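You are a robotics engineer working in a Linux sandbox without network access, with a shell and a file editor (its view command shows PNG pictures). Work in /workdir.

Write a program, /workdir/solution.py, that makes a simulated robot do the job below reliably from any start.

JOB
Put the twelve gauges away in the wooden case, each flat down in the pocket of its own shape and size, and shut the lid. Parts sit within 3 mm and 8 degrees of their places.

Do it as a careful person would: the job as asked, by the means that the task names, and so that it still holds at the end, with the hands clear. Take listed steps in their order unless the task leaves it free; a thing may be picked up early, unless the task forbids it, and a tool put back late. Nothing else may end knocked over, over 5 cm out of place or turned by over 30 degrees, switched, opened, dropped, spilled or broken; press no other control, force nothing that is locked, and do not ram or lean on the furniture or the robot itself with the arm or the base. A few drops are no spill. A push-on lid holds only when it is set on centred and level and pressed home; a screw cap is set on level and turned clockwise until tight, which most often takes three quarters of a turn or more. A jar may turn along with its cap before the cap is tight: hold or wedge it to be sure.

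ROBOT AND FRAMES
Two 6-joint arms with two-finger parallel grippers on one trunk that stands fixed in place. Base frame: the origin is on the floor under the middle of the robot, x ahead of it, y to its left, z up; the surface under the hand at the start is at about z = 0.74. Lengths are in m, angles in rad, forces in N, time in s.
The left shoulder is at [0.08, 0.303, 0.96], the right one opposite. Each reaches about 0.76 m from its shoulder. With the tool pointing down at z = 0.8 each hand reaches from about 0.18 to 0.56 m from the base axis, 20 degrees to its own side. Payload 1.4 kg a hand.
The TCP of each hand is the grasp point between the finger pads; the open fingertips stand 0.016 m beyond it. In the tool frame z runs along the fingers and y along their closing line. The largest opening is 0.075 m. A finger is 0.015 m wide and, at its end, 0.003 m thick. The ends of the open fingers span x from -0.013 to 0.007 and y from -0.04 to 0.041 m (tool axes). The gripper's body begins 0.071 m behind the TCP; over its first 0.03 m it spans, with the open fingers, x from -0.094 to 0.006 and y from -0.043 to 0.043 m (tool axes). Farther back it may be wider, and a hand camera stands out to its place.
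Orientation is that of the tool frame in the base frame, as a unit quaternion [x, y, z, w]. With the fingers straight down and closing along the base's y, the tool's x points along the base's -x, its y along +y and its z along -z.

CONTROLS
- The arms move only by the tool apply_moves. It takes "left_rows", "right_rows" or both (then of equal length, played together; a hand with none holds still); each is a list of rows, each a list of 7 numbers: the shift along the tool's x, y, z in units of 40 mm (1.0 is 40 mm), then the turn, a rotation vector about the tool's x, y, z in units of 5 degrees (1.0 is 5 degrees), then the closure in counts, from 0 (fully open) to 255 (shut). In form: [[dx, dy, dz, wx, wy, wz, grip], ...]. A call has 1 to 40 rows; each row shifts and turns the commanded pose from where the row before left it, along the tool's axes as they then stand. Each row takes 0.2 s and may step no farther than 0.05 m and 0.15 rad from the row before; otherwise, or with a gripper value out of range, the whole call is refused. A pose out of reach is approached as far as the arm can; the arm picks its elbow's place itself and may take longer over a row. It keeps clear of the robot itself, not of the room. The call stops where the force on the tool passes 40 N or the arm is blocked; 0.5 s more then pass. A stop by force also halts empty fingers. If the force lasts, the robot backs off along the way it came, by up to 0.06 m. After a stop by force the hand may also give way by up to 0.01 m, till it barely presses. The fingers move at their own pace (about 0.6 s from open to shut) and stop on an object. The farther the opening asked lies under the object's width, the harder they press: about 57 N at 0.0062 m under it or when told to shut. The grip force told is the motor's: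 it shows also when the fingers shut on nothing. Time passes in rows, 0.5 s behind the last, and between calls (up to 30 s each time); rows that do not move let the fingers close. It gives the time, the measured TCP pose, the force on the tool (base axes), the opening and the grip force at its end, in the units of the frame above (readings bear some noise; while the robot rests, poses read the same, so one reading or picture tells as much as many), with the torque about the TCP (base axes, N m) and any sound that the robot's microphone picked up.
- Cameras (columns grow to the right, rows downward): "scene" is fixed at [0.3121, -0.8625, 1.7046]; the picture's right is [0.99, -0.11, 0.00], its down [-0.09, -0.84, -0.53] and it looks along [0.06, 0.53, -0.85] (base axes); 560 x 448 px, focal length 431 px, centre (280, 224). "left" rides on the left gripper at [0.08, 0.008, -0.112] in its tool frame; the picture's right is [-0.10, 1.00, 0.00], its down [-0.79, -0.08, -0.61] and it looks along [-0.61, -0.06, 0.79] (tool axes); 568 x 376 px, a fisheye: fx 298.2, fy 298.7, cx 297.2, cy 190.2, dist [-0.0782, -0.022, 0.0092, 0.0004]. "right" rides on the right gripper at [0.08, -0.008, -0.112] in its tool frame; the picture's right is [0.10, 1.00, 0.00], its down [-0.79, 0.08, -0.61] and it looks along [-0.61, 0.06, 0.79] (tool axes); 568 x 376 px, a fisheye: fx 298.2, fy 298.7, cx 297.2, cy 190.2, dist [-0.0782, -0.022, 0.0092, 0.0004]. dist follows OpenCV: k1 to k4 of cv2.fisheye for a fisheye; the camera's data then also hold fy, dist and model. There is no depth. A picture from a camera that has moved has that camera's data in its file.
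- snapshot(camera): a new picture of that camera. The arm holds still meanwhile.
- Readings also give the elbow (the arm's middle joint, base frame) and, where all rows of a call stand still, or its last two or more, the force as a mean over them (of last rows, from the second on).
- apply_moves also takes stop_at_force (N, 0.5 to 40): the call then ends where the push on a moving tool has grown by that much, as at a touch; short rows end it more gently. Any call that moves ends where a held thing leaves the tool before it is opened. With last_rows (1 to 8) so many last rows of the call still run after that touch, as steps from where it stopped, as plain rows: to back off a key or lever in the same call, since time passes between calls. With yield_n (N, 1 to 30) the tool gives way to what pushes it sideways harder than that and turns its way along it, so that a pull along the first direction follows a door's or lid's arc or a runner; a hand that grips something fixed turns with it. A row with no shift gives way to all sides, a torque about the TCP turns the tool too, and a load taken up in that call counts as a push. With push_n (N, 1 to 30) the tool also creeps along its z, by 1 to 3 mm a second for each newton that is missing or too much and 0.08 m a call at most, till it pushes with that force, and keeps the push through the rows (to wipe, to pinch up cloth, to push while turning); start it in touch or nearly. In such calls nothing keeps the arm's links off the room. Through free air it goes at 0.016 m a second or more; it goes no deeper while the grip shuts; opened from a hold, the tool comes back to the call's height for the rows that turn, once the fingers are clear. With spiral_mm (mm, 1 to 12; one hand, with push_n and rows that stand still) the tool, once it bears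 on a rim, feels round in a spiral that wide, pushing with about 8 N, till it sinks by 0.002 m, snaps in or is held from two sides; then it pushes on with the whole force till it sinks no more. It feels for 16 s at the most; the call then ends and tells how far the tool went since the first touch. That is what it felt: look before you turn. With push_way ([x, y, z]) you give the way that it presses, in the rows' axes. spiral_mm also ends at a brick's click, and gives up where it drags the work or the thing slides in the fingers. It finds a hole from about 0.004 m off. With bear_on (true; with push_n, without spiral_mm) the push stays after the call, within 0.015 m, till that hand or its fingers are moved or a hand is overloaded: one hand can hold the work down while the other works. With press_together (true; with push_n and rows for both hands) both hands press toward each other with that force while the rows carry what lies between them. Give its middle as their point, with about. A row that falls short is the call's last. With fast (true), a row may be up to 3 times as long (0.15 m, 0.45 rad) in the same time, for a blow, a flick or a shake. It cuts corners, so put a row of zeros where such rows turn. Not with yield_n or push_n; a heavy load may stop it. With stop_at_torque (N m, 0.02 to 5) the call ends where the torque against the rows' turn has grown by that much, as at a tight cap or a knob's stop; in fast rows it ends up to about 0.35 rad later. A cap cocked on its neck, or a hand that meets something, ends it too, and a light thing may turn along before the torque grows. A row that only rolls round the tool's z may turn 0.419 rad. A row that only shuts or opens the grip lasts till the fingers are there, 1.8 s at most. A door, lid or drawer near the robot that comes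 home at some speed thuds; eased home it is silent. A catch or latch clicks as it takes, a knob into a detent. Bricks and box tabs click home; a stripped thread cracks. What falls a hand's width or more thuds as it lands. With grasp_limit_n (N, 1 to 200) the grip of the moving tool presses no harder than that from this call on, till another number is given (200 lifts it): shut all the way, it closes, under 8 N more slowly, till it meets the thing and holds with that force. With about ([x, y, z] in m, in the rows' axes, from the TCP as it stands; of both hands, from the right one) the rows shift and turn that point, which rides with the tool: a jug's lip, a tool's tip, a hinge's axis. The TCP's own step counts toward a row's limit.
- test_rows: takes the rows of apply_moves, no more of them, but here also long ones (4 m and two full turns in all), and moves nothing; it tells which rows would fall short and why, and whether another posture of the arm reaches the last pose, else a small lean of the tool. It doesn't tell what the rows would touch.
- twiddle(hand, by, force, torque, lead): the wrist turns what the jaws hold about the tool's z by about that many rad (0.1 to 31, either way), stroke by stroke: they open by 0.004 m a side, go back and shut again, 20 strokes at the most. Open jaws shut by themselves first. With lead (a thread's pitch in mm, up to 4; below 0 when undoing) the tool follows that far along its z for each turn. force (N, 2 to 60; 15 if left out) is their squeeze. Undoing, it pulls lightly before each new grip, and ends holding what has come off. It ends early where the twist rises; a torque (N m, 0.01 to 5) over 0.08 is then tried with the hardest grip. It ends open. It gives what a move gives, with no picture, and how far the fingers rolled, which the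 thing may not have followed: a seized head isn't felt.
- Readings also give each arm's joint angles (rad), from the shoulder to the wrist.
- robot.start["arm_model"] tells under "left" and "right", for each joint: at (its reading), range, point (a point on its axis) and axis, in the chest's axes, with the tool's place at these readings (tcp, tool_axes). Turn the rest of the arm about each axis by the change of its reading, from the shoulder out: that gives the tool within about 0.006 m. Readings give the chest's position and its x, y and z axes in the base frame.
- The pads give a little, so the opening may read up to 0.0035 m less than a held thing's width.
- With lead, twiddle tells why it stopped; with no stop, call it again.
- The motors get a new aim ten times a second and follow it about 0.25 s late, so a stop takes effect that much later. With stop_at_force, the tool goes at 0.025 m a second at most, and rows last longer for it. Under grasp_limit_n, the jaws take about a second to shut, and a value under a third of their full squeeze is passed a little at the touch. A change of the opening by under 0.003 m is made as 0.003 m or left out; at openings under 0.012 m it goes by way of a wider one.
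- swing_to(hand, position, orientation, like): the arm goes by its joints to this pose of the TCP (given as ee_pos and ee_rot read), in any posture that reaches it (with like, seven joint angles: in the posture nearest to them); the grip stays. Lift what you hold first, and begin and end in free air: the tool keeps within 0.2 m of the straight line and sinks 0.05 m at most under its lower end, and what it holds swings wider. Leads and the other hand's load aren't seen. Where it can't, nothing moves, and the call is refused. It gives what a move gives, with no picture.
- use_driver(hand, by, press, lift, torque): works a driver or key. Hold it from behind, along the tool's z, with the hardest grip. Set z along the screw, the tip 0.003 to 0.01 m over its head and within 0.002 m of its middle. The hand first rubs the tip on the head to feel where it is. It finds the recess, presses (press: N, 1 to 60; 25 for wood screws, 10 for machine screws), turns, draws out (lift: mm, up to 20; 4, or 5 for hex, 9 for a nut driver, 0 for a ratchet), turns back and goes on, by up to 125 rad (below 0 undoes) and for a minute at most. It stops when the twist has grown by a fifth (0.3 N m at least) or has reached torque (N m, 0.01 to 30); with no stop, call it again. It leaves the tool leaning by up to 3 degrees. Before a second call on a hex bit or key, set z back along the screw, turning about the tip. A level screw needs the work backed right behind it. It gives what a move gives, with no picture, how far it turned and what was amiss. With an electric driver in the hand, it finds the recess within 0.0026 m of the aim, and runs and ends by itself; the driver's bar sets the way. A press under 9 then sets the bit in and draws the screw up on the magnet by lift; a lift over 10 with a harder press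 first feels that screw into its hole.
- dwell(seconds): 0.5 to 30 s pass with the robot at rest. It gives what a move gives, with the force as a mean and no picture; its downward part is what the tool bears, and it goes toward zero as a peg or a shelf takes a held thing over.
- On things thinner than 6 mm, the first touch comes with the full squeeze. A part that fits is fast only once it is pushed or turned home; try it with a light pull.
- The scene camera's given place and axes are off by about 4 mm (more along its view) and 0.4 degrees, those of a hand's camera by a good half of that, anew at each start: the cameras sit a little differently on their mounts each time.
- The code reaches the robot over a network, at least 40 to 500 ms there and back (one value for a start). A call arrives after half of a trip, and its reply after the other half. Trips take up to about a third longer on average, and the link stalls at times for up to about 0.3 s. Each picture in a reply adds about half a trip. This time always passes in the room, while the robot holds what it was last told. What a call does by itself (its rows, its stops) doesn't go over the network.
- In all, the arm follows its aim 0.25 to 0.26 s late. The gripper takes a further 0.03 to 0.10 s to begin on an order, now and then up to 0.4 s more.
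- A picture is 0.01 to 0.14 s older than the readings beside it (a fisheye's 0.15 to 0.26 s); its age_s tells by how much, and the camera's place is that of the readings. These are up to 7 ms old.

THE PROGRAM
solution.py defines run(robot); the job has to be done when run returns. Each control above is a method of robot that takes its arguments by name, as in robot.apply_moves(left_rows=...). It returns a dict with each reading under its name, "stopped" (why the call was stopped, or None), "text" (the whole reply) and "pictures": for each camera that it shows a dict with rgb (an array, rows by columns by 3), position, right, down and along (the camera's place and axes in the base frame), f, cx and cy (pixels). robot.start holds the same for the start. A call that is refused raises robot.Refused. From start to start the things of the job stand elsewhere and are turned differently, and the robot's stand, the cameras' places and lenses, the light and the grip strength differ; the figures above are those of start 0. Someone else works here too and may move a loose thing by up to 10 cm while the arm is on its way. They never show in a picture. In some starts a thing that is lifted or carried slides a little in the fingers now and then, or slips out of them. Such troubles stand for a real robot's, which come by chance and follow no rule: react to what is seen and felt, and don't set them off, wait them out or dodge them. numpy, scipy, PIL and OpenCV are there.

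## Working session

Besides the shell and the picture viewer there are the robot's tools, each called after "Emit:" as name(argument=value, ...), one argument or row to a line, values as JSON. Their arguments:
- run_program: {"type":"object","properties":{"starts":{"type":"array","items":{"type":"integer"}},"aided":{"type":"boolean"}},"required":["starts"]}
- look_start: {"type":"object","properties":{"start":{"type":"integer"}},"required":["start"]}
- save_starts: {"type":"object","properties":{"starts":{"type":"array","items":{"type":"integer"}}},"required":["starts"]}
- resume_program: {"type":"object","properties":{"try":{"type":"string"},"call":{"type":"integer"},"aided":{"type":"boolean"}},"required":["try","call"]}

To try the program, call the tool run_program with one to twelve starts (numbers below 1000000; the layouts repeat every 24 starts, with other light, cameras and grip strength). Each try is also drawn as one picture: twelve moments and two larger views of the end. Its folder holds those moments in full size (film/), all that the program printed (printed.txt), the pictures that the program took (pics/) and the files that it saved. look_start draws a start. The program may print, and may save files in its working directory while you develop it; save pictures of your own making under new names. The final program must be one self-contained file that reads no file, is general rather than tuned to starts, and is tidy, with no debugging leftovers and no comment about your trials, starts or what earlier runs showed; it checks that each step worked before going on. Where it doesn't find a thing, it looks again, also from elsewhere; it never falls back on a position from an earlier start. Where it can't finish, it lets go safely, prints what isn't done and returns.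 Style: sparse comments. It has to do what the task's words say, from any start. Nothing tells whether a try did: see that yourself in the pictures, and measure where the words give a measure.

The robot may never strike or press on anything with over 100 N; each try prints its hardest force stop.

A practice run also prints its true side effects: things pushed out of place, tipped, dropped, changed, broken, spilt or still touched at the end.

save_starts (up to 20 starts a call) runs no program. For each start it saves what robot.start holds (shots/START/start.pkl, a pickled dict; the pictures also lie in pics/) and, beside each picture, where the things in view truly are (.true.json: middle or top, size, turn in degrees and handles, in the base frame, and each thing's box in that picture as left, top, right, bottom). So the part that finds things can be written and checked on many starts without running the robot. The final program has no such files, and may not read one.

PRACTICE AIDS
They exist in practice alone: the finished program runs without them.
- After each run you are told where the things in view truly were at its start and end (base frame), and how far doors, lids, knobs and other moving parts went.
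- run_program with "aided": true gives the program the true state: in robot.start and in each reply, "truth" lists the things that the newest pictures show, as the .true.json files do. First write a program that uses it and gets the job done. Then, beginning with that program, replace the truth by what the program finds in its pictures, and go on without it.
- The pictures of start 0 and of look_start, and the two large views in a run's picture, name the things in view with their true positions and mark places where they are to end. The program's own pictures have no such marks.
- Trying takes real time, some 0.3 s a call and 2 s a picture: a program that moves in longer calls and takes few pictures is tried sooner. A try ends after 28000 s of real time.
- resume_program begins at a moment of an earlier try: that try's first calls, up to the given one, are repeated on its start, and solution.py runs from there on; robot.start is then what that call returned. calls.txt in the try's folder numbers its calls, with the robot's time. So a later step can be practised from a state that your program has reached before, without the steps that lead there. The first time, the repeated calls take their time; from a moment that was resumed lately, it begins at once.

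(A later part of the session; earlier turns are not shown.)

```bash
cd /workdir && cat src/g_handling.py
```

```text
# ---------------------------------------------------------------- handling gauges

UP = np.array([0.0, 0.0, 1.0])
GRASP_TOLERANCE = np.array([0.003, 0.003, 0.002, 0.03, 0.04, 0.04])
SPHERE_TOLERANCE = np.array([0.003, 0.003, 0.0017, 0.1, 0.1, 0.1])


@functools.cache
def grasps(gauge):
    """Tool poses in the gauge's frame, their widths and their risks; those of a column are alike by symmetry."""
    count, sphere = {1: 2, 2: 4}.get(gauge.turns, gauge.turns), gauge.shape == "ball"
    # Tilt and bank in degrees; millimetres by which the grasp is shallower than usual, off the middle, and lower.
    if sphere:
        styles = [grid(np.arange(-36, 57, 4), (-25, 0, 25), 0, 0, 0), grid((-12, 12), 0, 4, 0, 0),
                  grid(np.arange(48, 61, 2), (-12, 0, 12), (2, 5), 0, 0)]
    else:
        styles = [grid(np.arange(-36, 57, 4), 0, 0, 0, 0), grid((44, 48, 52, 54, 56), 0, 4, 0, 0),
                  grid((-40, -36, -30), 0, 2, 0 if gauge.bore else (7, 14), (0, 9))]
    yaws = np.radians(np.c_[:count] * 360 / count + 30 * (count == 6))
    tilt, bank, short, off, low = np.hstack(styles)
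    lifts = np.where(sphere, gauge.radius, 0.0215 - (short * np.cos(np.radians(tilt)) + low) / 1000)
    tools = (flat(gauge.balance, 0, 0, yaws) @ shift(off / 1000, 0, lifts)
             @ aim(0, np.radians(tilt), np.radians(bank)) @ up(-short / 1000))
    widths = np.ptp(np.c_[-np.sin(yaws), np.cos(yaws)] @ gauge.outline.T, axis=1, keepdims=True).round(4)
    widths, risks = np.broadcast_arrays(widths, (short / 4) ** 2 + off / 7 + low / 18)
    shape = (-1, 1) if sphere else (gauge.turns, -1)
    return tools.reshape(*shape, 4, 4), widths.reshape(shape), risks.reshape(shape)


def toppled_grasps(gauge, pose):
    """The frame about whose y a toppled gauge is to be turned; then tool poses and width along and across that axis."""
    axes = np.vstack([np.eye(3), -np.eye(3)])
    top = axes[np.argmax(axes @ pose[2, :3])]
    level = [axis for axis in axes if not axis @ top and not (axis[0] and gauge.turns == 1)]
    pivot = max(level, key=lambda axis: np.cross(top, axis) @ [0.3, 0, 1])
    frame = shift(gauge.balance, 0, gauge.height / 2)
    frame[:3, :3] = np.c_[np.cross(pivot, top), pivot, top]
    holds = aim(*grid([0, np.pi], np.radians(np.arange(-36, 57, 4))))
    sizes = np.ptp(gauge_hull(gauge) @ frame[:3, :3], axis=0)
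    return frame, *[(frame @ holds, sizes[1]), (frame @ rot(2, np.pi / 2) @ holds, sizes[0])][:len(level) // 2]


def pose_costs(arm, tools, before, solids, opening):
    """How awkward each tool pose is to take, coming from a pose before it; infinite where it cannot be done."""
    q, earlier = inverse(arm.side, tools), inverse(arm.side, before)
    possible = arm.reaches(q) & arm.reaches(earlier, 0.03)
    costs, opening = np.full(possible.shape, np.inf), np.broadcast_to(np.minimum(opening, WIDE), possible.shape)
    for width in np.unique(opening[possible]):
        some, space = possible & (opening == width), Space(arm, solids, width)
        gap = np.minimum(space.clearance(q[some]), space.clearance(earlier[some]) + 0.004)
        costs[some] = np.where(gap > 0, 4 * np.exp(-gap.clip(0) / 0.003), np.inf)
    low, high = arm.limits
    strain = np.exp(-np.minimum(q - low, high - q).clip(0) / 0.08).sum(-1)
    sight = np.linspace(carry(tools, PINCH[None]), carry(before, LENS[None]), 12)[..., 0, :]
    hidden = np.clip(1 - TRUNK[0].distance(sight).min(0) / 0.01, 0, 1)
    return costs + strain + 5 * hidden + 0.3 * q[..., 4] ** 2 + 0.1 * q[..., 5] ** 2


def under_beam(pose):
    return TRUNK[0].distance(pose[:3, 3]) < 0.055


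def grasp_costs(arm, gauge, pose, solids, spare=0.018, thinning=1):
    tools, widths, risks = (array[::thinning if gauge.bore else 1] for array in grasps(gauge))
    tools = pose @ tools
    before = tools @ up(-0.02) if under_beam(pose) else up(0.02) @ tools
    costs = risks + pose_costs(arm, tools, before, solids, widths + spare)
    return costs + (lean_of(tools @ rot(1, -0.1)) / (0.65 if gauge.shape == "ball" else 0.52)) ** 2


def pocket_costs(arm, gauge, case, solids, thinning=1):
    body = Solid(up(-0.006 * (gauge.shape == "ball")) @ case, CASE_BOX)
    return grasp_costs(arm, gauge, case @ gauge.seat, [body] + solids[1:], 0.009, thinning)


def laid(gauge, poses):
    """The poses, moved up or down till the gauge just touches the table."""
    return up(TABLE - carry(poses, gauge_hull(gauge))[..., 2].min(-1)) @ poses


def clamped(gauge, in_hand, grasp):
    """Where shut jaws leave a gauge: in their middle, square to the pads."""
    middle = up(gauge.height / 2)
    centred = in_hand @ middle
    centred[1, 3] = 0
    centred[:3, :3] = cv2.Rodrigues(np.cross((in_hand @ grasp)[:3, 1], [0, 1, 0]))[0] @ in_hand[:3, :3]
    return centred @ inv(middle)


def plausible(heights, low, high):
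    return 1 / (1 + ((heights - heights.clip(low, high)) / 0.001) ** 2) ** 2


class Hands:
    def __init__(self, scene):
        self.scene, self.belief, self.arms = scene, scene.belief, list(scene.arms.values())
        self.arm, self.kind = self.arms[0], None

    def other(self, arm):
        return self.arms[arm is self.arms[0]]

    def space(self, arm, but=()):
        held = self.scene.held
        load = load_balls(held, self.belief.value["gauge"]) if held and arm is self.arm else None
        return Space(arm, self.scene.solids(but), arm.asked_opening or arm.opening, load, self.other(arm).q)

    def park(self, *arms):
        for arm in arms or (self.arm, self.other(self.arm)):
            if np.abs(arm.q - PARKED[arm.side]).max() > 0.1:
                arm.travel(self.space(arm), PARKED[arm.side])

    def go(self, arm, pose, pace=1.0):
        self.park(self.other(arm))
        self.arm = arm
        arm.travel(self.space(arm), arm.solve(pose), pace)

    def viewpoints(self, arm, spots):
        """Poses to look from, how well each shows the spots, and how much it shows of the case."""
        swing, out, height, tilt, turn = grid(np.arange(-1.2, 1.1, 0.3), [0.22, 0.32, 0.42, 0.52, 0.62], [0.9, 1.04],
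                                              [-0.2, 0.15, 0.5, 0.85], [-1.5, 0, 1.5])
        q = inverse(arm.side, flat(*shoulder(arm.side)[:2], 0, arm.side * swing) @ shift(out, 0, height)
                    @ aim(0, tilt) @ rot(2, turn))
        q = q[arm.reaches(q, -0.03)]
        q = q[self.space(arm).headroom(q) > MARGIN + 0.003]
        picture, case, lid = self.scene.open_view[arm.name], self.scene.case_hulls(), self.scene.lid_hulls()
        pockets = carry(self.scene.case, np.array([gauge.seat[:3, 3] for gauge in GAUGES]))[:, :2]
        for pose in forward(arm.side, RANDOM.permutation(q)[:90]):
            picture.pose = pose @ self.belief.value[arm.camera]
            inside = (inv(self.belief.pose("lid")) @ picture.pose)[2, 3] < 0.03
            yield (arm, pose, view_quality(picture, picture.without(case), spots),
                   view_quality(picture, picture.without(lid), pockets).mean() * (1 if inside else 0.3))

    def look_from(self, arm, pose, opening=WIDE):
        arm.asked_opening = opening
        self.go(arm, pose)
        picture = self.scene.look(arm.name)
        self.scene.survey(picture)
        return picture

    def look_at(self, spot):
        """A picture of a spot from above, taken from another side each time."""
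        yaw, tilt, back = grid(np.arange(-6, 7) * 0.4, np.arange(-2, 4) * 0.25, [0.1, 0.14, 0.2])
        tools = shift(*spot[:2], self.scene.level(spot)) @ aim(yaw, tilt) @ shift(0.02, 0, -back)
        costs = np.array([pose_costs(arm, tools, up(-0.02) @ tools, self.scene.solids(), WIDE) + (arm is not self.arm)
                          for arm in self.arms]) + 4 * tilt ** 2 + 15 * back + RANDOM.uniform(0, 4, len(tools))
        if costs.min() == np.inf:
            return self.scene.look("scene")
        side, index = np.unravel_index(costs.argmin(), costs.shape)
        return self.look_from(self.arms[side], tools[index])

    def find_lost(self, gauge, spots):
        scene = self.scene
        for spot in spots:
            pose = scene.seek(self.look_at(spot), gauge, spot)
            log('== seek', gauge.name, pose is not None and (pose[2, 2].round(2), true_offset(gauge, inv(scene.case) @ shift(*gauge.middle(pose)) @ up(-gauge.height / 2))))
            if pose is not None:
                scene.adopt(gauge, pose)
                return

    def search(self):
        """Look for missing gauges where they were lost, all over the table, and on the case."""
        scene = self.scene
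        for gauge, place in list(scene.lost.items()):
            self.find_lost(gauge, [place] * 2)
        self.search_table()
        for gauge in scene.lost.keys() - scene.certain:
            hunches = [scene.lying[gauge][:3, 3]] if gauge in scene.lying else []
            self.find_lost(gauge, [*hunches, *carry(scene.case, np.outer([-0.1, 0, 0.1], [1, 0, 0]))])

    def search_table(self):
        """Look at the parts of the table not yet seen well, the most telling view first."""
        scene = self.scene

        def settled():
            return scene.certain.issuperset(scene.unseated)

        if settled() and all(scene.calibrated(view) for view in scene.open_view.values()):
            return
        self.park()
        scene.survey(scene.look("scene"))
        cells = np.zeros(scene.covered.shape, bool)
        cells[::3, ::3] = True
        cells &= (inset(scene.table, FLOOR) > 0.02) & (norm(np.abs(FLOOR) - shoulder(1)[:2]) < 0.74)
        views = [view for arm in self.arms for view in self.viewpoints(arm, FLOOR[cells])]
        for arm in self.arms:
            for view in sorted((view for view in views if view[0] is arm), key=lambda view: -view[3])[:3]:
                if not scene.calibrated(scene.open_view[arm.name]):
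                    self.look_from(*view[:2])
        for _ in range(12):
            gains = [np.maximum(quality.clip(0, 0.7) - scene.covered[cells], 0).sum() * min(1, 0.6 + of_case)
                     * (1 if arm is self.arm else 0.6) for arm, _, quality, of_case in views]
            if settled() or max(gains, default=0) < 8:
                return
            self.look_from(*views.pop(np.argmax(gains))[:2])

    def way_out(self, arm, tool, distance, but=()):
        """The shift by which the tool best leaves a pose, or comes to it."""
        back = -tool[:3, 2]
        ways = np.array([UP, back + UP, back, back - 0.35 * UP, [1, 0, 0.6]])
        ways = distance * unit(ways - np.outer(ways @ tool[:3, 1], tool[:3, 1]))
        q = inverse(arm.side, shift(*ways.T) @ tool)
        gaps = Space(arm, self.scene.solids(but), arm.asked_opening or arm.opening).clearance(q)
        ease = arm.reaches(q, 0.03) + 0.03 * np.minimum(q[:, 2], 0.7)
        return ways[np.argmax(np.minimum(gaps, 0.012) + ease - 0.0005 * np.arange(len(ways)))]

    def close_in(self, arm, target, away, observe, tolerance=GRASP_TOLERANCE):
        """Bring the open hand to a target that each new picture pins down better."""
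        goal = target()
        for attempt in range(6):
            if norm((arm.pose - arm.aimed)[:3, 3]) > 0.02:
                raise Trouble("something holds the hand up")
            arm.approach(goal, unit(away) * (0.014 if attempt else 0.03), pace=0.07)
            observe(self.scene.look(arm.name))
            miss = to_vector(inv(arm.pose) @ target())
            log('  miss', miss * 1e3)
            if np.all(np.abs(miss) < tolerance):
                return
            goal = arm.aimed @ from_vector(miss * min(0.85, 0.008 / norm(miss[:3])))
        if np.any(np.abs(miss) > 2 * tolerance):
            raise Trouble("the hand does not get to its place")

    def pick(self, arm, gauge, kind):
        row = np.argmin(grasp_costs(arm, gauge, self.scene.lying[gauge], self.scene.solids([gauge]))[:, kind])
        self.take(arm, gauge, *(array[row, kind] for array in grasps(gauge)[:2]))
        self.kind = kind

    def take(self, arm, gauge, grasp, width):
        scene, belief, planned, self.kind = self.scene, self.belief, self.scene.lying[gauge], None
        arm.asked_opening = narrow = min(WIDE, width + 0.02)
        away = self.way_out(arm, planned @ grasp, 0.03 + gauge.height / 2, [gauge])
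        above = shift(*away) @ planned @ grasp
        roomy = Space(arm, scene.solids([gauge]), WIDE).clearance(arm.solve(above[None]))[0] > 0.014
        picture = self.look_from(arm, above, WIDE if roomy else narrow)
        found = scene.lying.get(gauge)
        if found is None or norm((found - planned)[:3, 3]) > 0.015:
            scene.distrust(planned[:3, 3], 0.15)
            raise Trouble(f"the {gauge.name} is not where it was")
        turn = wrap(yaw_of(found) - yaw_of(planned), 2 * np.pi / gauge.turns) * (not gauge.round)
        if abs(turn) > 0.2:
            raise Trouble(f"the {gauge.name} is turned another way")
        found = shift(*(found - planned)[:3, 3]) @ planned @ rot(2, turn)
        belief.put("gauge", found, scene.leeway(gauge, found, picture))
        if not scene.track_gauge(picture, gauge):
            scene.lose(gauge, gauge.middle(found))
            raise Trouble(f"the {gauge.name} is not to be seen")
        arm.asked_opening = narrow
        self.close_in(arm, lambda: belief.pose("gauge") @ grasp, away, lambda view: scene.track_gauge(view, gauge),
                      SPHERE_TOLERANCE if gauge.shape == "ball" else GRASP_TOLERANCE)
        arm.jaws(0)
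        log('  grip', (arm.opening - width) * 1e3)
        if not -0.0036 < arm.opening - width < 0.002:
            scene.lose(gauge, gauge.middle(found))
            raise Trouble(f"the grip on the {gauge.name} is not its width")
        spread = [0.001, 0.001, 0.0012] + [0.015 * (gauge.shape != "ball")] * 2 + [0.012 * (not gauge.round)]
        belief.put("gauge", clamped(gauge, inv(arm.pose) @ belief.pose("gauge"), grasp), spread, arm.name)
        scene.held = gauge
        scene.forget(gauge, found[:3, 3])
        arm.exert(gauge.weight * UP)
        arm.follow(arm.solve([up(0.002 if under_beam(found) else 0.008) @ arm.pose, shift(*away) @ arm.pose]), 0.3)
        self.check_grip()

    def check_grip(self):
        if self.arm.opening < 0.015:
            raise Trouble(f"the {self.scene.held.name} has slipped out")

    def look_at_load(self):
        self.check_grip()
        return self.scene.look(self.arm.name)

    def carry_to(self, pose, costs, height):
        """Take the held gauge over a place; gives that place, turned to suit the hand."""
        gauge, in_hand = self.scene.held, self.belief.value["gauge"]
        planned = grasps(gauge)[0][np.argmin(costs[:, self.kind]), self.kind]
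        if gauge.shape == "ball":
            in_hand = shift(*((in_hand - inv(planned)) @ up(gauge.radius))[:3, 3]) @ inv(planned)
            self.belief.put("gauge", in_hand, [0.0015] * 3 + [0] * 3, self.arm.name)
        turn = yaw_of(planned @ in_hand)
        pose = pose @ rot(2, turn - wrap(turn, 2 * np.pi / gauge.turns))
        self.go(self.arm, self.holding(pose, height), 0.35 if gauge.shape == "ball" else 0.7)
        return pose

    def holding(self, pose, height=0.0):
        """The tool pose that has the held gauge at some height over a place."""
        return up(height) @ pose @ inv(self.belief.value["gauge"])

    def lower(self, goal, beyond=0.0):
        self.arm.approach(goal, 0.012 * UP, beyond)

    def let_go(self):
        arm, gauge = self.arm, self.scene.held
        self.scene.held = None
        arm.exert()
        arm.slide(arm.pose, 0.1)
        arm.jaws(arm.opening + 0.009)
        arm.slide(shift(*self.way_out(arm, arm.pose, 0.028 + gauge.height / 2, [gauge])) @ arm.pose, 0.25)

    def set_down(self, spot):
        scene, arm, gauge = self.scene, self.arm, self.scene.held
        spot = self.carry_to(spot, grasp_costs(arm, gauge, spot, scene.solids(), 0.009), 0.022)
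        scene.survey(self.look_at_load())
        if min(solid.distance((spot @ up(0.01))[:3, 3]) for solid in scene.solids()) < gauge.radius + 0.004:
            raise Trouble("the place on the table is taken")
        self.lower(self.holding(spot), 0.004)
        self.look_at_load()
        log('  set down', to_vector(inv(spot) @ self.belief.pose("gauge")) * 1e3, (arm.pose - arm.aimed)[2, 3] * 1e3)
        if self.belief.pose("gauge")[2, 3] > TABLE + 0.001:
            arm.slide(up(-0.006) @ arm.aimed, 0.05)
        reached = self.belief.pose("gauge")
        scene.remember(gauge, flat(*reached[:2, 3], TABLE, yaw_of(reached)))
        self.let_go()

    def landing_costs(self, arm, gauge, landings, holds, width):
        tools = landings[:, None] @ holds
        return pose_costs(arm, tools, up(0.02) @ tools, self.scene.solids([gauge]), width + 0.009)

    def lay_down(self, landing):
        """Leave the held gauge on the table in any attitude; it will have to be looked for."""
        gauge = self.scene.held
        self.go(self.arm, self.holding(landing, 0.022), 0.7)
        self.look_at_load()
        self.lower(self.holding(landing), 0.002)
        self.let_go()
        self.scene.lose(gauge, gauge.middle(landing))

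    def unload(self, spots):
        gauge, pose = self.scene.held, self.belief.pose("gauge")
        landings = laid(gauge, spots @ shift(*-gauge.middle(pose)) @ pose)
        costs = self.landing_costs(self.arm, gauge, landings, inv(pose) @ self.arm.pose, self.arm.opening)
        self.lay_down(landings[costs.argmin()])

    def turn_over(self, gauge, spots):
        """Give a toppled gauge most of a quarter turn toward its foot, or else bring it where that can be done."""
        pose = self.scene.lying[gauge]
        frame, *pinches = toppled_grasps(gauge, pose)
        turned, carried = (laid(gauge, spots @ rot(1, turn) @ inv(frame)) for turn in (1.2, 0))

        def costs_at(poses, pinch):
            return np.array([self.landing_costs(arm, gauge, poses, pinch[0], pinch[1] + 0.009) for arm in self.arms])

        turning = costs_at(turned, pinches[0])
        carrying = [costs_at(carried, pinch) for pinch in pinches]
        onward = (carrying[0] + turning.min(1, keepdims=True)).min((0, 2), keepdims=True).clip(0, 20) + 8
        options = [(turning, turned, pinches[0])]
        options += [(costs + onward, carried, pinch) for costs, pinch in zip(carrying, pinches)]
        options = [(costs + costs_at(pose[None], pinch), landings, *pinch) for costs, landings, pinch in options]
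        costs, landings, holds, width = min(options, key=lambda option: option[0].min())
        if costs.min() == np.inf:
            raise Trouble(f"the {gauge.name} cannot be turned over")
        side, landing, hold = np.unravel_index(costs.argmin(), costs.shape)
        log('== turn over', gauge.name, pose[2, :3], landings is turned, hold, costs.min())
        self.take(self.arms[side], gauge, holds[hold], width)
        self.lay_down(landings[landing])

    def insert(self):
        scene, arm, gauge = self.scene, self.arm, self.scene.held
        costs = pocket_costs(arm, gauge, scene.case, scene.solids())
        seat = inv(scene.case) @ self.carry_to(scene.case @ gauge.seat, costs, gauge.depth + 0.02)
        self.look_at_load()
        for _ in range(2):
            self.lower(self.holding(scene.case @ seat, gauge.depth + 0.006))
            self.look_at_load()
            log('  rehearsal', to_vector(inv(scene.case @ seat @ up(gauge.depth + 0.006)) @ self.belief.pose("gauge")) * 1e3)
            if self.seek_pocket(seat):
                scene.seated.add(gauge)
                self.let_go()
                place = (scene.case @ seat)[:3, 3]
                if (scene.sits_in_pocket(scene.look(arm.name), gauge)
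                        or scene.sits_in_pocket(self.look_at(place), gauge)):
                    return
                scene.lose(gauge, place)
                break
        raise Trouble(f"the {gauge.name} does not go into its pocket")

    def press_down(self, floor):
        """Push the held gauge down for as long as it gives way; returns how far the command has gone."""
        height, pushed = np.inf, 0.0
        while pushed < 0.025 and floor < self.belief.pose("gauge")[2, 3] < height - 0.0008:
            height, pushed = self.belief.pose("gauge")[2, 3], pushed + 0.009
            self.arm.push_on(up(-0.009))
            log('    pushed', (self.belief.pose("gauge")[2, 3] - np.array([height, floor])) * 1e3)
        return pushed

    def seek_pocket(self, seat):
        """Lower the held gauge till it sinks in. Each landing on the edge tells how far off it has been judged."""
        scene, arm, gauge = self.scene, self.arm, self.scene.held
        sight = unit(self.belief.relative(arm.camera, "gauge")[0][:3, 3])
        errors = 0.002 * RANDOM.standard_t(3, (500, 1)) * sight + 0.0005 * RANDOM.standard_t(3, (500, 3))
        odds, sphere = np.ones(len(errors)), gauge.shape == "ball"
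        goal = arm.aimed @ inv(arm.pose) @ self.holding(scene.case @ seat, gauge.depth)
        for attempt in range(5):
            self.lower(goal, 0.005)
            touched = self.belief.pose("gauge")
            pushed = 0.005 + self.press_down(RIM + seat[2, 3] + (0.005 if sphere else 0.001))
            skid = (self.belief.pose("gauge") - touched)[:3, 3]
            self.check_grip()
            scene.track_case(scene.snap(arm.name))
            place = scene.case @ seat
            miss = to_vector(inv(place) @ self.belief.pose("gauge"))
            landed = miss[:3] - errors
            propped = carry(arm.pose, FINGERTIP)[:, 2].min() < RIM + INSERT + 0.002
            fits = np.where(norm(landed[:, :2]) < 1.3 * PLAY, 0.8, 0.05)
            sunk = odds * fits * plausible(landed[:, 2], 0, 0.005 if propped else 0.002)
            odds = sunk + odds * (1 - fits) * plausible(landed[:, 2], gauge.depth - 0.002, gauge.depth)
            log('  down', attempt, miss * 1e3, true_offset(gauge, seat), propped, '%.2f' % (sunk.sum() / odds.sum()), skid @ place[:3, :2] * 1e3)
            rolls_in = sphere and norm(miss[:3] / [0.005, 0.005, 0.012]) < 1
            if rolls_in or sunk.sum() > (0.8 - 0.12 * attempt) * odds.sum():
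                return True
            likeliest = errors[np.argmax((norm(errors[:, None, :2] - errors[:, :2]) < PLAY) @ odds)]
            miss[:3] -= likeliest + 0.8 * skid @ place[:3, :3]
            goal = place @ from_vector(-miss * [0.8, 0.8, 0, 0.3, 0.3, 0.7]) @ inv(place) @ up(pushed) @ arm.aimed
        return False

    def back_off(self):
        """Open the hand and take it clear of whatever it is near."""
        arm = self.arm
        arm.exert()
        arm.hold_here()
        if arm.opening > arm.asked_opening + 0.004:
            arm.jaws(arm.opening + 0.014)
        if self.space(arm).headroom(arm.q[None])[0] < 0.011:
            arm.slide(shift(*self.way_out(arm, arm.pose, 0.035)) @ arm.pose)
```

```bash
cd /workdir && cat src/e_scene.py
```

```text
# ---------------------------------------------------------------- what is where

@dataclass(eq=False)
class Find:
    """Something on the table, with the evidence for each gauge that it may be."""
    votes: dict
    poses: dict
    weight: float = 0.0
    sharpest: float = 0.0

    @property
    def best(self):
        return max(self.votes, key=self.votes.get)

    @property
    def place(self):
        return self.poses[self.best][:3, 3]

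    def add(self, matches, weight):
        for match in {match.gauge: match for match in reversed(matches)}.values():
            self.votes[match.gauge] = self.votes.get(match.gauge, 0) + weight * match.score
            if weight > 0.7 * self.sharpest or match.gauge not in self.poses:
                self.poses[match.gauge] = match.pose
        self.weight += weight
        self.sharpest = max(0.8 * self.sharpest, weight)


class Scene:
    def __init__(self, robot):
        self.robot = robot
        self.belief = Belief()
        self.arms = {name: Arm(robot, name, self.belief) for name in SIDES}
        self.mounts, self.finger_fits = {}, dict.fromkeys(SIDES, 0)
        self.finds, self.lying, self.certain, self.seated, self.held = [], {}, set(), set(), None
        self.lost, self.fallen = {}, {}
        self.table_votes, self.covered = np.zeros((2, *FLOOR.shape[:2]))
        self.table, self.open_view = None, {}
        pictures = robot.start["pictures"]
        self.belief.put("scene camera", camera_pose(pictures["scene"]), [0.003, 0.003, 0.006, 0.005, 0.005, 0.005])
        for name, arm in self.arms.items():
            self.mounts[name] = inv(forward(arm.side, arm.reading)) @ camera_pose(pictures[name])
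            self.belief.put(arm.camera, self.mounts[name], [0.0014, 0.0014, 0.0028, 0.004, 0.004, 0.004], name)
        for name in ("case", "room"):
            self.belief.put(name, np.eye(4), np.zeros(6))
        self.belief.put("lid", lid_frame(LID_OPEN), [0, 0, 0, 0.04, 0, 0], "case")

    @property
    def case(self):
        return self.belief.pose("case")

    @property
    def lid_angle(self):
        lid = self.belief.value["lid"]
        return np.arctan2(lid[1, 2], lid[1, 1])

    @property
    def unseated(self):
        return [gauge for gauge in GAUGES if gauge not in self.seated]

    def poses(self, case):
        return self.lying | {gauge: case @ gauge.seat for gauge in GAUGES if gauge in self.seated}

    def solids(self, but=(), case=None, lid_angle=None):
        """The obstacles as they are, or as they would be with the case or its lid moved."""
        case = self.case if case is None else case
        lowered = up(INSERT * any(gauge in self.fallen for gauge in but)) @ case
        return [*case_solids(lowered, self.lid_angle if lid_angle is None else lid_angle), self.walls()] + [
            Solid(pose, gauge.box, gauge.round) for gauge, pose in self.poses(case).items() if gauge not in but]

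    def gauge_hulls(self, but=()):
        poses = self.poses(self.case) | ({self.held: self.belief.pose("gauge")} if self.held else {})
        return [carry(pose, gauge_hull(gauge)) for gauge, pose in poses.items() if gauge not in but]

    def lid_hulls(self):
        return list(carry(self.belief.pose("lid"), np.array(lid_hulls())))

    def case_hulls(self):
        tiles = [corners((x - 0.055, y - 0.0525, -0.032), (x + 0.055, y + 0.0525, 0))
                 for x in (-0.11, 0, 0.11) for y in (-0.0525, 0.0525)]
        return list(carry(self.case, np.array(tiles))) + self.lid_hulls()

    def snap(self, camera):
        if camera in self.arms:
            self.arms[camera].settle()
        return self.develop(camera, self.robot.snapshot(camera=camera)["pictures"][camera])

    def develop(self, camera, data):
        picture = Picture(camera + " camera", data)
        hulls = []
        for name, arm in self.arms.items():
            if name == camera:
                self.belief.read(name, inverse(arm.side, picture.pose @ inv(self.mounts[name])))
                if arm.opening > WIDE - 0.0005 and self.finger_fits[name] < 2:
                    self.track_fingers(picture, arm)
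                hulls += [carry(arm.pose, part) for part in hand_hulls(arm.side, arm.opening)]
            else:
                hulls += [at + size * BALL for at, size in zip(*arm_balls(arm.side, arm.q, arm.opening))]
        if camera == "scene":
            hulls += [solid.corners() for solid in TRUNK]
        picture.pose = self.belief.pose(picture.camera)
        picture.clear = picture.without(hulls)
        picture.balance()
        if camera in self.arms and (camera not in self.open_view or self.arms[camera].opening > WIDE - 0.002):
            self.open_view[camera] = copy.copy(picture)
        return picture

    def expect(self, picture, name):
        T, H = self.belief.relative(name, picture.camera)
        return T, H @ self.belief.P @ H.T

    def calibrated(self, picture):
        return np.trace(self.expect(picture, "case")[1][3:, 3:]) < 0.03 ** 2

    def accept(self, picture, name, fit, slack=np.zeros((6, 6))):
        H = self.belief.relative(name, picture.camera)[1]
        room = self.belief.pose("room")
        self.belief.correct(fit.root @ H, fit.evidence, np.eye(6) + fit.root @ slack @ fit.root.T)
        picture.pose = self.belief.pose(picture.camera)
        drift = self.belief.pose("room") @ inv(room)
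        for poses in [self.lying, self.fallen] + [find.poses for find in self.finds]:
            poses.update({gauge: drift @ pose for gauge, pose in poses.items()})

    def track_fingers(self, picture, arm):
        edges = open_hand_edges(arm.side)
        fit = fit_edges(picture, picture.clear, lambda eye: edges, *self.expect(picture, arm.name), (18, 10, 6, 3, 2))
        if fit.share > 0.8:
            self.accept(picture, arm.name, fit)
            self.finger_fits[arm.name] += 1

    def fit_case(self, picture, doubt=np.zeros(6)):
        T, prior = self.expect(picture, "case")
        prior = prior + np.diag(doubt ** 2)
        mask = picture.without(self.gauge_hulls() + self.lid_hulls())
        fit = fit_edges(picture, mask, case_edges, T, prior, (8, 4, 2.5, 2))
        if fit.share < 0.7 and fit.visible > 30:
            votes = felt_votes(picture, picture.clear)
            count = 16 if doubt.any() else 4
            firsts = np.random.default_rng(0).multivariate_normal(np.zeros(6), prior, count)
            for first in firsts * np.minimum(np.c_[:count] / 2, 1):
                rough = fit_felt(picture, votes, T, prior, first)
                again = fit_edges(picture, picture.clear, case_edges, T, prior, (8, 6, 4, 2.5, 2), rough)
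                fit = max(fit, again, key=lambda f: f.matched * f.share)
                if fit.share > 0.7:
                    break
        return fit

    def track_case(self, picture):
        fit = self.fit_case(picture)
        good = fit.matched > 35 and fit.share > 0.5
        if not good and fit.visible > 150:
            fit = self.fit_case(picture, on_table(0.04, 0.15))
            good = fit.matched > 100 and fit.share > 0.55
            self.belief.loosen("case", on_table(0.04, 0.15) * good)
        if good:
            self.accept(picture, "case", fit)
        return good

    def find_case(self, pictures):
        guess = guess_case(sum(seen_from_above(p, felt_votes(p, p.clear), RIM) for p in pictures))
        scores = []
        for pose in (guess, guess @ rot(2, np.pi)):
            self.belief.put("case", pose, on_table(0.03, 0.15))
            scores.append(sum(self.fit_case(picture).matched for picture in pictures))
        self.belief.put("case", guess @ rot(2, np.pi * np.argmax(scores)), on_table(0.03, 0.15))
        self.belief.put("room", np.eye(4), np.zeros(6), "case")
        self.belief.attach("room", None)
        return any([self.track_case(picture) for picture in pictures])

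    def track_lid(self, picture, doubt=0.0):
        """Measure the lid's angle, which may have changed by up to `doubt`."""
        T, prior = self.expect(picture, "lid")
        count, angle = int(30 + 300 * min(doubt, 0.8)), self.lid_angle
        firsts = 1.3 * RANDOM.multivariate_normal(np.zeros(6), prior, count)
        firsts[:, 3] += angle - np.linspace(max(angle - doubt, 0), min(angle + doubt, LID_OPEN), count)
        prior[3, 3] += doubt ** 2
        model = functools.partial(lid_edges, (inv(self.case @ lid_frame(0)) @ picture.pose)[:3, 3])
        fit = functools.partial(fit_edges, picture, picture.clear, model, T, prior)

        def merit(found):
            overswing = max(abs(angle - found.deviation[3] - LID_OPEN / 2) - LID_OPEN / 2 - 0.02, 0)
            surprise = found.deviation @ np.linalg.solve(prior + 1e-12 * np.eye(6), found.deviation)
            return found.score - 500 * overswing - 2 * surprise

        rough = sorted((fit((6,), first) for first in firsts), key=merit)
        best = max((fit((4, 2.5, 2), first) for first in [np.zeros(6)] + [f.deviation for f in rough[-8:]]), key=merit)
        good = best.matched > 25 and best.share > 0.35
        if good:
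            self.belief.loosen("lid", [0, 0, 0, doubt, 0, 0])
            self.accept(picture, "lid", best, np.diag(np.square([0.001] * 3 + [0.006] * 3)))
        return good

    def level(self, point):
        """The height of what a thing at this place lies on."""
        if inset(rectangle(0.33, 0.21), carry(inv(self.case), point[None])[0]) < 0:
            return TABLE
        return RIM + (INSERT if self.lid_angle > 0.3 else LID_BOX[1][2])

    def gauge_fitter(self, picture, gauge, pose):
        eye, level = picture.pose[:3, 3], self.level(gauge.middle(pose))
        hulls = self.gauge_hulls([gauge, REST]) + (self.case_hulls() if level == TABLE else self.lid_hulls())
        mask = picture.without([hull for hull in hulls if norm(hull - eye).min() < norm(pose[:3, 3] - eye)
                                and hull[:, 2].max() > pose[2, 3] + 0.005 and not self.held])
        sunk = level + 0.001 if TABLE < level > pose[2, 3] + 0.003 else 0
        return functools.partial(fit_edges, picture, mask, functools.partial(edges_above, gauge, pose, sunk),
                                 inv(picture.pose) @ pose)

    def track_gauge(self, picture, gauge):
        """Fit a gauge where it is expected or, failing that, some strides away."""
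        pose, prior = self.belief.pose("gauge"), self.expect(picture, "gauge")[1]
        fit = self.gauge_fitter(picture, gauge, pose)
        best, doubt = fit(prior, (5, 3, 2, 1.5)), 0
        strides, steps, lead = np.c_[0.0045 * pose[:2, :3], np.zeros((2, 3))], grid(range(-2, 3), range(-2, 3)), 0.15
        if self.held:
            strides, steps, lead = np.array([[*-0.004 * pose[2, :3], 0, 0, 0]]), grid(range(4)), 0.3
        if best.share < 1 - lead:
            wider = 4 * strides.T @ strides
            firsts = np.column_stack(steps) @ strides
            rough = sorted((fit(prior + wider, (6,), first) for first in firsts), key=by_score)
            far = max((fit(prior + wider, (4, 2, 1.5), f.deviation) for f in rough[-5:]), key=by_score)
            if far.share > best.share + lead and far.score > best.score:
                best, doubt = far, wider
        good = best.share > 0.5 and best.matched > 5
        if good:
            self.belief.loosen("gauge", doubt)
            sight = (inv(pose) @ picture.pose)[:3, 3]
            slack = np.diag(np.square([0.0002] * 3 + [0.025, 0.025, 0.012]))
            slack[:3, :3] += 0.02 ** 2 * np.outer(sight, sight)
            self.accept(picture, "gauge", best, slack)
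        return good

    def sits_in_pocket(self, picture, gauge):
        self.belief.put("gauge", gauge.seat, on_table(0.001, 0.02 * (not gauge.round), 0.0004), "case")
        prior = self.expect(picture, "gauge")[1]
        fit = self.gauge_fitter(picture, gauge, self.case @ gauge.seat)(prior, (5, 3, 2, 1.5))
        log('  SITS', gauge.name, '%.2f %d' % (fit.share, fit.visible), fit.deviation * 1e3, true_offset(gauge, gauge.seat))
        return fit.share > 0.52

    def leeway(self, gauge, pose, picture):
        """Covariance of a lying gauge's pose: on the open table it lies flat, and a low view tells its range poorly."""
        beside_case = Solid(self.case, CASE_BOX).distance(gauge.middle(pose)) < gauge.radius
        free = beside_case or self.level(gauge.middle(pose)) > TABLE
        rise = 0.005 if free else 0.003 * (gauge.shape == "ball" and pose[2, 3] > TABLE + 0.004)
        spin = 0.1 * (not gauge.round or pose[2, 2] < 0.5)
        turns = np.array([0.15 * free, 0.15 * free, spin]) * (gauge.shape != "ball")
        sight = picture.pose[:3, 3] - gauge.middle(pose)
        ranging = np.r_[0.003 * sight[:2] / max(sight[2], 0.04), np.zeros(4)]
        root = adjoint(inv(pose) @ shift(*gauge.middle(pose))) @ np.c_[np.diag([0.004, 0.004, rise, *turns]), ranging]
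        return root @ root.T

    def seek(self, picture, gauge, spot):
        """Look around a spot for a dropped gauge, which may lie anyhow."""
        may_perch = gauge.shape == "ball" and REST in self.lying
        hulls = self.gauge_hulls([gauge] + [REST] * may_perch) + self.lid_hulls() * int(self.lid_angle > 0.3)
        finishes = finish_maps(picture).clip(0, 0.3) - felt_map(picture)
        evidence = gauge_evidence(picture, picture.without(hulls), finishes)
        start = shift(*spot[:2], self.level(spot))
        near_case = Solid(self.case, CASE_BOX).distance(start[:3, 3]) < 0.06
        reach = int(min(0.11 * picture.focal[0] / norm((picture.pose - start)[:3, 3]), 135))
        loose = np.float32([(layer + cv2.dilate(layer, disc(3))) / 2 + 0.15 * (layer != 0) for layer in evidence])
        matches = [match_gauge(picture, loose, gauge, start @ pose, reach) for pose in attitudes(gauge, near_case)]
        found = []
        for match in sorted(matches, key=by_score)[-20:]:
            middle = gauge.middle(match.pose)
            moved, perch = (picture.ground(picture.pixels(middle[None])[0], middle[2] - start[2, 3] + level)
                            for level in (self.level(middle), TABLE + REST.height))
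            if may_perch and on_rest(self.lying[REST], perch):
                moved = perch
            pose = match_gauge(picture, loose, gauge, shift(*moved - middle) @ match.pose, 5).pose
            fit = self.gauge_fitter(picture, gauge, pose)(2 * self.leeway(gauge, pose, picture), (7, 5, 3, 2, 1.5))
            match = match_gauge(picture, evidence, gauge, pose @ from_vector(fit.deviation), 1)
            match.score *= fit.share + 0.15 * (match.pose[2, 2] > 0.99)
            log('    seek %.2f %.2f %.5f' % (fit.share, match.share, match.score), match.pose[2, :3], gauge.middle(match.pose) * 1e3)
            if fit.share > 0.55 and fit.share * match.share > 0.17:
                found.append(match)
        return max(found, key=by_score).pose if found else None

    def adopt(self, gauge, pose):
        """Take note of how a dropped gauge has been found to lie."""
        self.forget(gauge, pose[:3, 3])
        off = inv(self.case @ gauge.seat) @ pose
        turn = wrap(yaw_of(off), 2 * np.pi / gauge.turns) * (not gauge.round)
        if norm(off[:2, 3]) < 0.003 and off[2, 3] < 0.004 and off[2, 2] > 0.995 and abs(turn) < 0.1:
            self.seated.add(gauge)
        elif pose[2, 2] > 0.995 and pose[2, 3] < TABLE + 0.004:
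            self.remember(gauge, flat(*pose[:2, 3], TABLE, yaw_of(pose)))
        else:
            self.lying[gauge] = self.fallen[gauge] = pose
            self.certain.add(gauge)

    def lose(self, gauge, place):
        self.forget(gauge, place)
        self.seated.discard(gauge)
        self.lost[gauge] = place
        self.distrust(place, 1.0 if gauge.round else 0.3)

    def look(self, camera):
        picture = self.snap(camera)
        self.track_case(picture)
        if self.held and self.belief.parent["gauge"] == camera:
            self.belief.loosen("gauge", [0.0003, 0.0003, 0.0005] + [0.003] * 3)
            self.track_gauge(picture, self.held)
        return picture

    def map_table(self, picture, mask):
        smooth = cv2.blur(picture.rgb, (3, 3))
        votes = np.where(is_table(smooth), smooth[..., 2] > 0.7 * TABLE_COLOUR[2], -0.7) * mask
        eye = picture.pose[:3, 3]
        steep = norm(FLOOR - eye[:2]) < 2 * (eye[2] - TABLE)
        self.table_votes += seen_from_above(picture, votes.astype(np.float32), TABLE) * steep
        region = cv2.morphologyEx((self.table_votes > 0.3).astype(np.uint8), cv2.MORPH_OPEN, disc(3))
        labels = cv2.connectedComponents(region)[1]
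        beside_case = labels[(norm(FLOOR - self.case[:2, 3]) < 0.25) & (labels > 0)]
        if len(beside_case):
            hull = cv2.convexHull(FLOOR[np.isin(labels, beside_case)].astype(np.float32))
            self.table = cv2.approxPolyDP(hull, 0.005, True)[:, 0].astype(float)

    def walls(self):
        """Walls may stand just beyond the table and the robot's own space."""
        around = [pose[:2, 3] + polygon(0.06, 6) for pose in self.lying.values()]
        floor = np.vstack([self.table, corners((-0.25, -0.42), (0.35, 0.42)), *around]).astype(np.float32)
        return Walls(widened(cv2.convexHull(floor)[:, 0].astype(float), 0.06))

    def survey(self, picture):
        """Bring the list of things on the table up to date with a picture."""
        picture.pose = self.belief.pose(picture.camera)
        if not self.calibrated(picture):
            return
        mask = picture.without(self.case_hulls() + self.gauge_hulls(self.lying.keys() - self.fallen.keys()))
        self.map_table(picture, mask)
        quality = view_quality(picture, mask, FLOOR.reshape(-1, 2))
        self.covered = np.maximum(self.covered, quality.reshape(self.covered.shape))
        busy = (picture.edges[0] > 0.9) & mask
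        rows, columns = np.nonzero(busy)
        self.finds = [find for find in self.finds if not seen_bare(picture, mask, busy, find)]
        busy[rows, columns] = inset(self.table, picture.ground(np.c_[columns, rows], TABLE)) > 0.012
        wanted = [gauge for gauge in (*GAUGES, REST) if gauge not in {*self.seated, *self.fallen, self.held}]
        for matches in recognise(picture, gauge_evidence(picture, mask, finish_maps(picture)), busy, wanted):
            best = matches[0]
            near = [find for find in self.finds if (find.best is REST) == (best.gauge is REST)
                    and norm(find.place[:2] - best.pose[:2, 3]) < max(0.024, best.gauge.radius)]
            if not near:
                self.finds.append(Find({}, {}))
            elif best.gauge is REST and best.share < 0.6:
                continue
            shape = silhouette(picture, best.gauge, best.pose)
            visible = mask[shape].sum() / (shape.sum() + 1)
            weight = best.share * visible ** 4 / max(norm((picture.pose - best.pose)[:3, 3]), 0.15) * picture.focal[0]
            (near or self.finds)[-1].add(matches, weight / 1000)
        self.name_finds(wanted)

    def name_finds(self, wanted):
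        votes = np.array([[find.votes.get(gauge, 0) / (find.weight + 0.1) for gauge in wanted] for find in self.finds])
        self.lying, self.certain = dict(self.fallen), set(self.fallen)
        for row, column in zip(*linear_sum_assignment(votes.reshape(-1, len(wanted)), True)):
            if votes[row, column] > 0.7 * votes[row].max():
                self.lying[wanted[column]] = self.finds[row].poses[wanted[column]]
                if self.finds[row].weight > 0.35:
                    self.certain.add(wanted[column])

    def remember(self, gauge, pose):
        self.finds.append(Find({gauge: 1.0}, {gauge: pose}, 1.0))
        self.lying[gauge] = pose
        self.certain.add(gauge)

    def forget(self, gauge, place):
        self.finds = [find for find in self.finds if find.best is REST or norm((find.place - place)[:2]) > 0.024]
        for known in (self.lying, self.fallen, self.lost):
            known.pop(gauge, None)
        self.certain.discard(gauge)

    def distrust(self, place, radius):
        self.covered[norm(FLOOR - place[:2]) < radius] = 0


def view_quality(picture, mask, spots):
    """From 0 to 1: how well a gauge at each spot on the table would show."""
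    points = raised(spots, TABLE + 0.012)
    sight = picture.pose[:3, 3] - points
    scale = picture.focal[0] / norm(sight)
    u, v = np.clip(picture.pixels(points), 0, np.array(mask.shape[::-1]) - 1).astype(int).T
    room = cv2.distanceTransform(mask, cv2.DIST_L2, 3)[v, u] / scale
    return np.clip(room / 0.015 - 0.6, 0, 1) * np.clip(scale * unit(sight)[:, 2] / 700, 0, 1)


def seen_bare(picture, mask, busy, find):
    shape = cv2.dilate(silhouette(picture, find.best, find.poses[find.best]).astype(np.uint8), disc(3)) > 0
    return shape.sum() > 250 and mask[shape].mean() > 0.85 and busy[shape].sum() < 0.5 * np.sqrt(shape.sum())
```

```bash
cd /workdir && for r in 017 019 021 022; do echo $r $(ls -d runs/${r}_* 2>/dev/null | wc -l) $(cat runs/${r}_*/log.txt 2>/dev/null | grep -c "not to be seen") ; done; grep -h TROUBLE runs/022_*/log.txt | sed 's/^ *[0-9.]* //; s/@.*//' | sort | uniq -c | sort -rn; cat dv.py; cat dev/hook.py | head -120
```

```text
017 12 1
019 12 8
021 0 0
022 12 8
     18 TROUBLE there is no place to set the large ring gauge down 
      4 TROUBLE the medium master sphere is not to be seen 
      2 TROUBLE the medium gauge block is not where it was 
      2 TROUBLE stopped in row 7 (right hand): the held thing left the tool; the comma 
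      1 TROUBLE the small ring gauge is not where it was 
      1 TROUBLE the short gauge block is not to be seen 
      1 TROUBLE the medium master sphere is not where it was 
      1 TROUBLE the medium gauge block is not to be seen 
      1 TROUBLE the large ring gauge is not where it was 
      1 TROUBLE the large master sphere is not to be seen 
      1 TROUBLE the hexagon gauge is not where it was 
      1 TROUBLE the hexagon gauge is not to be seen 
      1 TROUBLE the hexagon gauge does not go into its pocket 
      1 TROUBLE the hand does not get to its place 
      1 TROUBLE the case has to make more room 
      1 TROUBLE the angle gauge does not go into its pocket 
      1 TROUBLE stopped in row 8 (right hand): the held thing left the tool; the comma 
      1 TROUBLE stopped in row 5 (right hand): the held thing left the tool; the comma 
      1 TROUBLE something holds the hand up 
      1 TROUBLE out of reach 
import os;os.environ['OPENBLAS_NUM_THREADS']='1'
from lib import *;from mont import mont
import pickle,glob,sys,time
cv2.setNumThreads(1);np.set_printoptions(linewidth=200,suppress=True,precision=1)
BY={g.name:g for g in GAUGES}
try: BY[REST.name]=REST
except NameError: pass
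class R: pass
def load(run,k):
    """scene state just before picture k of a run, and the picture"""
    d=pickle.load(open(f'runs/{run}/st/{k:03d}.pkl','rb'));r=R();r.start=pickle.load(open(f'runs/{run}/calls.pkl','rb'))[2];S=Scene(r)
    vars(S.belief).update(d['belief'])
    for n,a in S.arms.items(): vars(a).update(d['arms'][n])
    S.lying={BY[n]:p for n,p in d['lying'].items()};S.seated={BY[n] for n in d['seated']};S.held=BY.get(d['held']);S.finger_fits=d['ff'];S.table=d['table'];S.d=d
    if 'finds' in d: S.table_votes=d['tv'].astype(float);S.finds=[Find({BY[n]:v for n,v in a.items()},{BY[n]:v for n,v in b.items()},w,h) for a,b,w,h in d['finds']]
    return S,S.develop(d['cam'],d['data'])
def tpose(d,g):
    t=d['truth'].get(g.name);return t and flat(*t['centre'][:2],t['centre'][2]-g.height/2,np.radians(t['yaw'])*(not g.round))
def crop(p,P,g,half=70,z=4,draw=True,gamma=.6):
    c=p.pixels((P@up(g.height/2))[None,:3,3])[0];M=np.array([[z,0,z*(half-c[0])],[0,z,z*(half-c[1])]])
    im=cv2.warpAffine((255*(p.rgb.clip(0,255)/255)**gamma).astype(np.uint8),M,(int(2*half*z),)*2,flags=cv2.INTER_CUBIC)[...,::-1].copy()
    if draw:
        for q in p.pixels(carry(P,gauge_edges(g,(inv(P)@p.pose)[:3,3])[:,:3])): cv2.circle(im,np.round(M@[*q,1]).astype(int),1,(0,255,0),-1)
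    return im
def npics(run): return len(glob.glob(f'runs/{run}/st/*.pkl'))
if __name__=='__main__':
    ims=[]
    for a in sys.argv[1:]:
        if '_' in a: run=a;continue
        S,p=load(run,int(a));im=p.rgb.clip(0,255).astype(np.uint8)[...,::-1].copy();cv2.putText(im,run+' '+a,(4,14),0,.45,(0,255,255));ims.append(im)
    mont(ims,min(3,len(ims)),'v/m.png')
import pickle as _pk, copy as _copy, time as _time, traceback as _tb, os as _os
cv2.setNumThreads(1)
np.set_printoptions(linewidth=220,suppress=True,precision=1)
_LOG=[None,0.0,0,None]
def log(*a):
    if _LOG[0] is None: _LOG[0]=open('log.txt','w')
    print('%6.1f'%_LOG[1],*a,file=_LOG[0],flush=True)
class Spy:
    def __init__(s,robot):
        s.r=robot;s.start=robot.start;s.Refused=robot.Refused;s.truth={};s.n=0;s.f=open('calls.pkl','wb');s.see(robot.start);_LOG[3]=s;_pk.dump(('start',{},robot.start),s.f)
    def see(s,r):
        for t in r.get('truth') or []: s.truth[t['name']]=t
        if 't' in r: _LOG[1]=r['t']
    def __getattr__(s,k):
        def f(**kw):
            s.n+=1
            if _LOG[1]>LIMIT[0] or len(_TR)>LIMIT[1]: raise SystemError('cut off')
            try: r=getattr(s.r,k)(**kw)
            except s.Refused as e: log('REFUSED',k,str(e)[:200]);raise
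            s.see(r);s.last=r;_pk.dump((k,kw,{a:b for a,b in r.items() if a!='pictures'}),s.f);s.f.flush()
            if r.get('stopped'): log('STOPPED call',s.n,r['stopped'])
            for l in r['text'].split('\n'):
                if k!='snapshot' and l and not l.startswith(('t:','left_','right_','chest','left joints','right joints','stops so','hardest press','stopped in')): log('TEXT',l[:200])
            return r
        return f
_snap=Scene.develop
def _spysnap(self,camera,data=None):
    data=data or self.robot.snapshot(camera=camera)['pictures'][camera]
    _LOG[2]+=1;_os.makedirs('st',exist_ok=True)
    r=self.robot;self.robot=None
    for a in self.arms.values(): a.robot=None
    _pk.dump(dict(cam=camera,data=data,truth=dict(r.truth),call=r.n,belief=vars(self.belief),arms={n:{k:v for k,v in vars(a).items() if k!='belief'} for n,a in self.arms.items()},
        lying={g.name:p for g,p in self.lying.items()},seated=[g.name for g in self.seated],held=self.held and self.held.name,table=self.table,finds=[({g.name:v for g,v in f.votes.items()},{g.name:v for g,v in f.poses.items()},f.weight,f.sharpest) for f in self.finds],tv=self.table_votes.astype(np.float16),ff=dict(self.finger_fits)),open('st/%03d.pkl'%_LOG[2],'wb'))
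    self.robot=r
    for a in self.arms.values(): a.robot=r
    log('   pic',_LOG[2],camera,'call',r.n)
    return _snap(self,camera,data)
Scene.develop=_spysnap
_acc=Scene.accept
def _spyacc(self,picture,name,fit,*a):
    log('     fit',name,'%d/%d'%(fit.matched,fit.visible),fit.deviation*1e3);return _acc(self,picture,name,fit,*a)
Scene.accept=_spyacc
def true_pose(g):
    t=_LOG[3].truth.get(g.name)
    return t and flat(*t['centre'][:2],t['centre'][2]-g.height/2,np.radians(t['yaw'])*(not g.round))
def true_case():
    c=_LOG[3].truth['gauge case'];return flat(*c['centre'][:2],RIM,np.radians(c['yaw']))
LIMIT=[2600,20];_TR=[]
def where(t):
    _TR.append(t);return str(t)[:70]+' @'+'>'.join(f.name for f in _tb.extract_tb(t.__traceback__)[1:])
```

```bash
cd /workdir && cat seg.sh; ./seg.sh 022_start119 170 213 'fit case|settle|  seek' | cut -c1-220 | head -50
```

```text
# seg.sh run t0 t1 [exclude]
awk -v a=$2 -v b=$3 '$1>=a && $1<=b' runs/$1/log.txt | grep -Ev "${4:-fit case|settle}" | tr -s ' ' | sed 's/\[ /[/g; s/\. /  /g; s/\.\]/]/g; s/ \]/]/g' | tr -s ' ' | cut -c1-120 | awk '/ pic /{printf "\n%d %s:",$1,$3;next}{$1="";printf "%s",$0}'; echo

170 17: moved [-0.7 -19.3 8.7] == medium master sphere left tilt 0 cost 5.3 None cpu 54 mem 126/2568 extra 1 ends [27.5 59.8] ends [62.5 15.2]
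190 18: fit left 26/26 [-0 0 0 -0.6 0.5 0.3] TROUBLE the medium master sphere is not to be seen @<lambda>>stow>transfer>pick>take ends [15.8 46 ]
198 19: == seek medium master sphere (np.float64(1.0), array([-7.7, 0.2, -0.5])) == medium master sphere left tilt 0 cost 8.7 None cpu 57 mem 192/2372 extra 2 ends [41 14.4]
205 20: TROUBLE the medium master sphere is not to be seen @<lambda>>stow>transfer>pick>take ends [15.3 31 ]
212 21: == seek medium master sphere (np.float64(1.0), array([-0.5, -1.8, -0.5])) == large ring gauge right tilt 28 cost 5.9 None cpu 58 mem 208/2456 extra 2 ends [30.9 59.8]
```

```bash
cd /workdir && grep -B3 "not to be seen" runs/022_*/log.txt | grep -E "pic|not to be" | cut -c1-130; python3 dv.py 022_start119 18 20
```

```text
runs/022_start119/log.txt- 190.9    pic 18 left call 69
runs/022_start119/log.txt: 190.9 TROUBLE the medium master sphere is not to be seen @<lambda>>stow>transfer>pick>take
runs/022_start119/log.txt- 205.7    pic 20 left call 76
runs/022_start119/log.txt: 205.7 TROUBLE the medium master sphere is not to be seen @<lambda>>stow>transfer>pick>take
runs/022_start119/log.txt- 606.7    pic 69 left call 275
runs/022_start119/log.txt: 606.7 TROUBLE the hexagon gauge is not to be seen @<lambda>>stow>transfer>pick>take
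runs/022_start119/log.txt- 773.7    pic 90 left call 360
runs/022_start119/log.txt: 773.7 TROUBLE the large master sphere is not to be seen @<lambda>>stow>transfer>pick>take
runs/022_start134/log.txt- 788.4    pic 85 left call 355
runs/022_start134/log.txt: 788.4 TROUBLE the short gauge block is not to be seen @<lambda>>stow>transfer>pick>take
runs/022_start135/log.txt- 261.1    pic 31 left call 122
runs/022_start135/log.txt: 261.1 TROUBLE the medium master sphere is not to be seen @<lambda>>stow>transfer>pick>take
runs/022_start143/log.txt- 135.2    pic 16 left call 55
runs/022_start143/log.txt: 135.2 TROUBLE the medium master sphere is not to be seen @<lambda>>stow>transfer>pick>take
runs/022_start91/log.txt- 343.6    pic 37 right call 145
runs/022_start91/log.txt: 343.6 TROUBLE the medium gauge block is not to be seen @<lambda>>stow>transfer>pick>take
```

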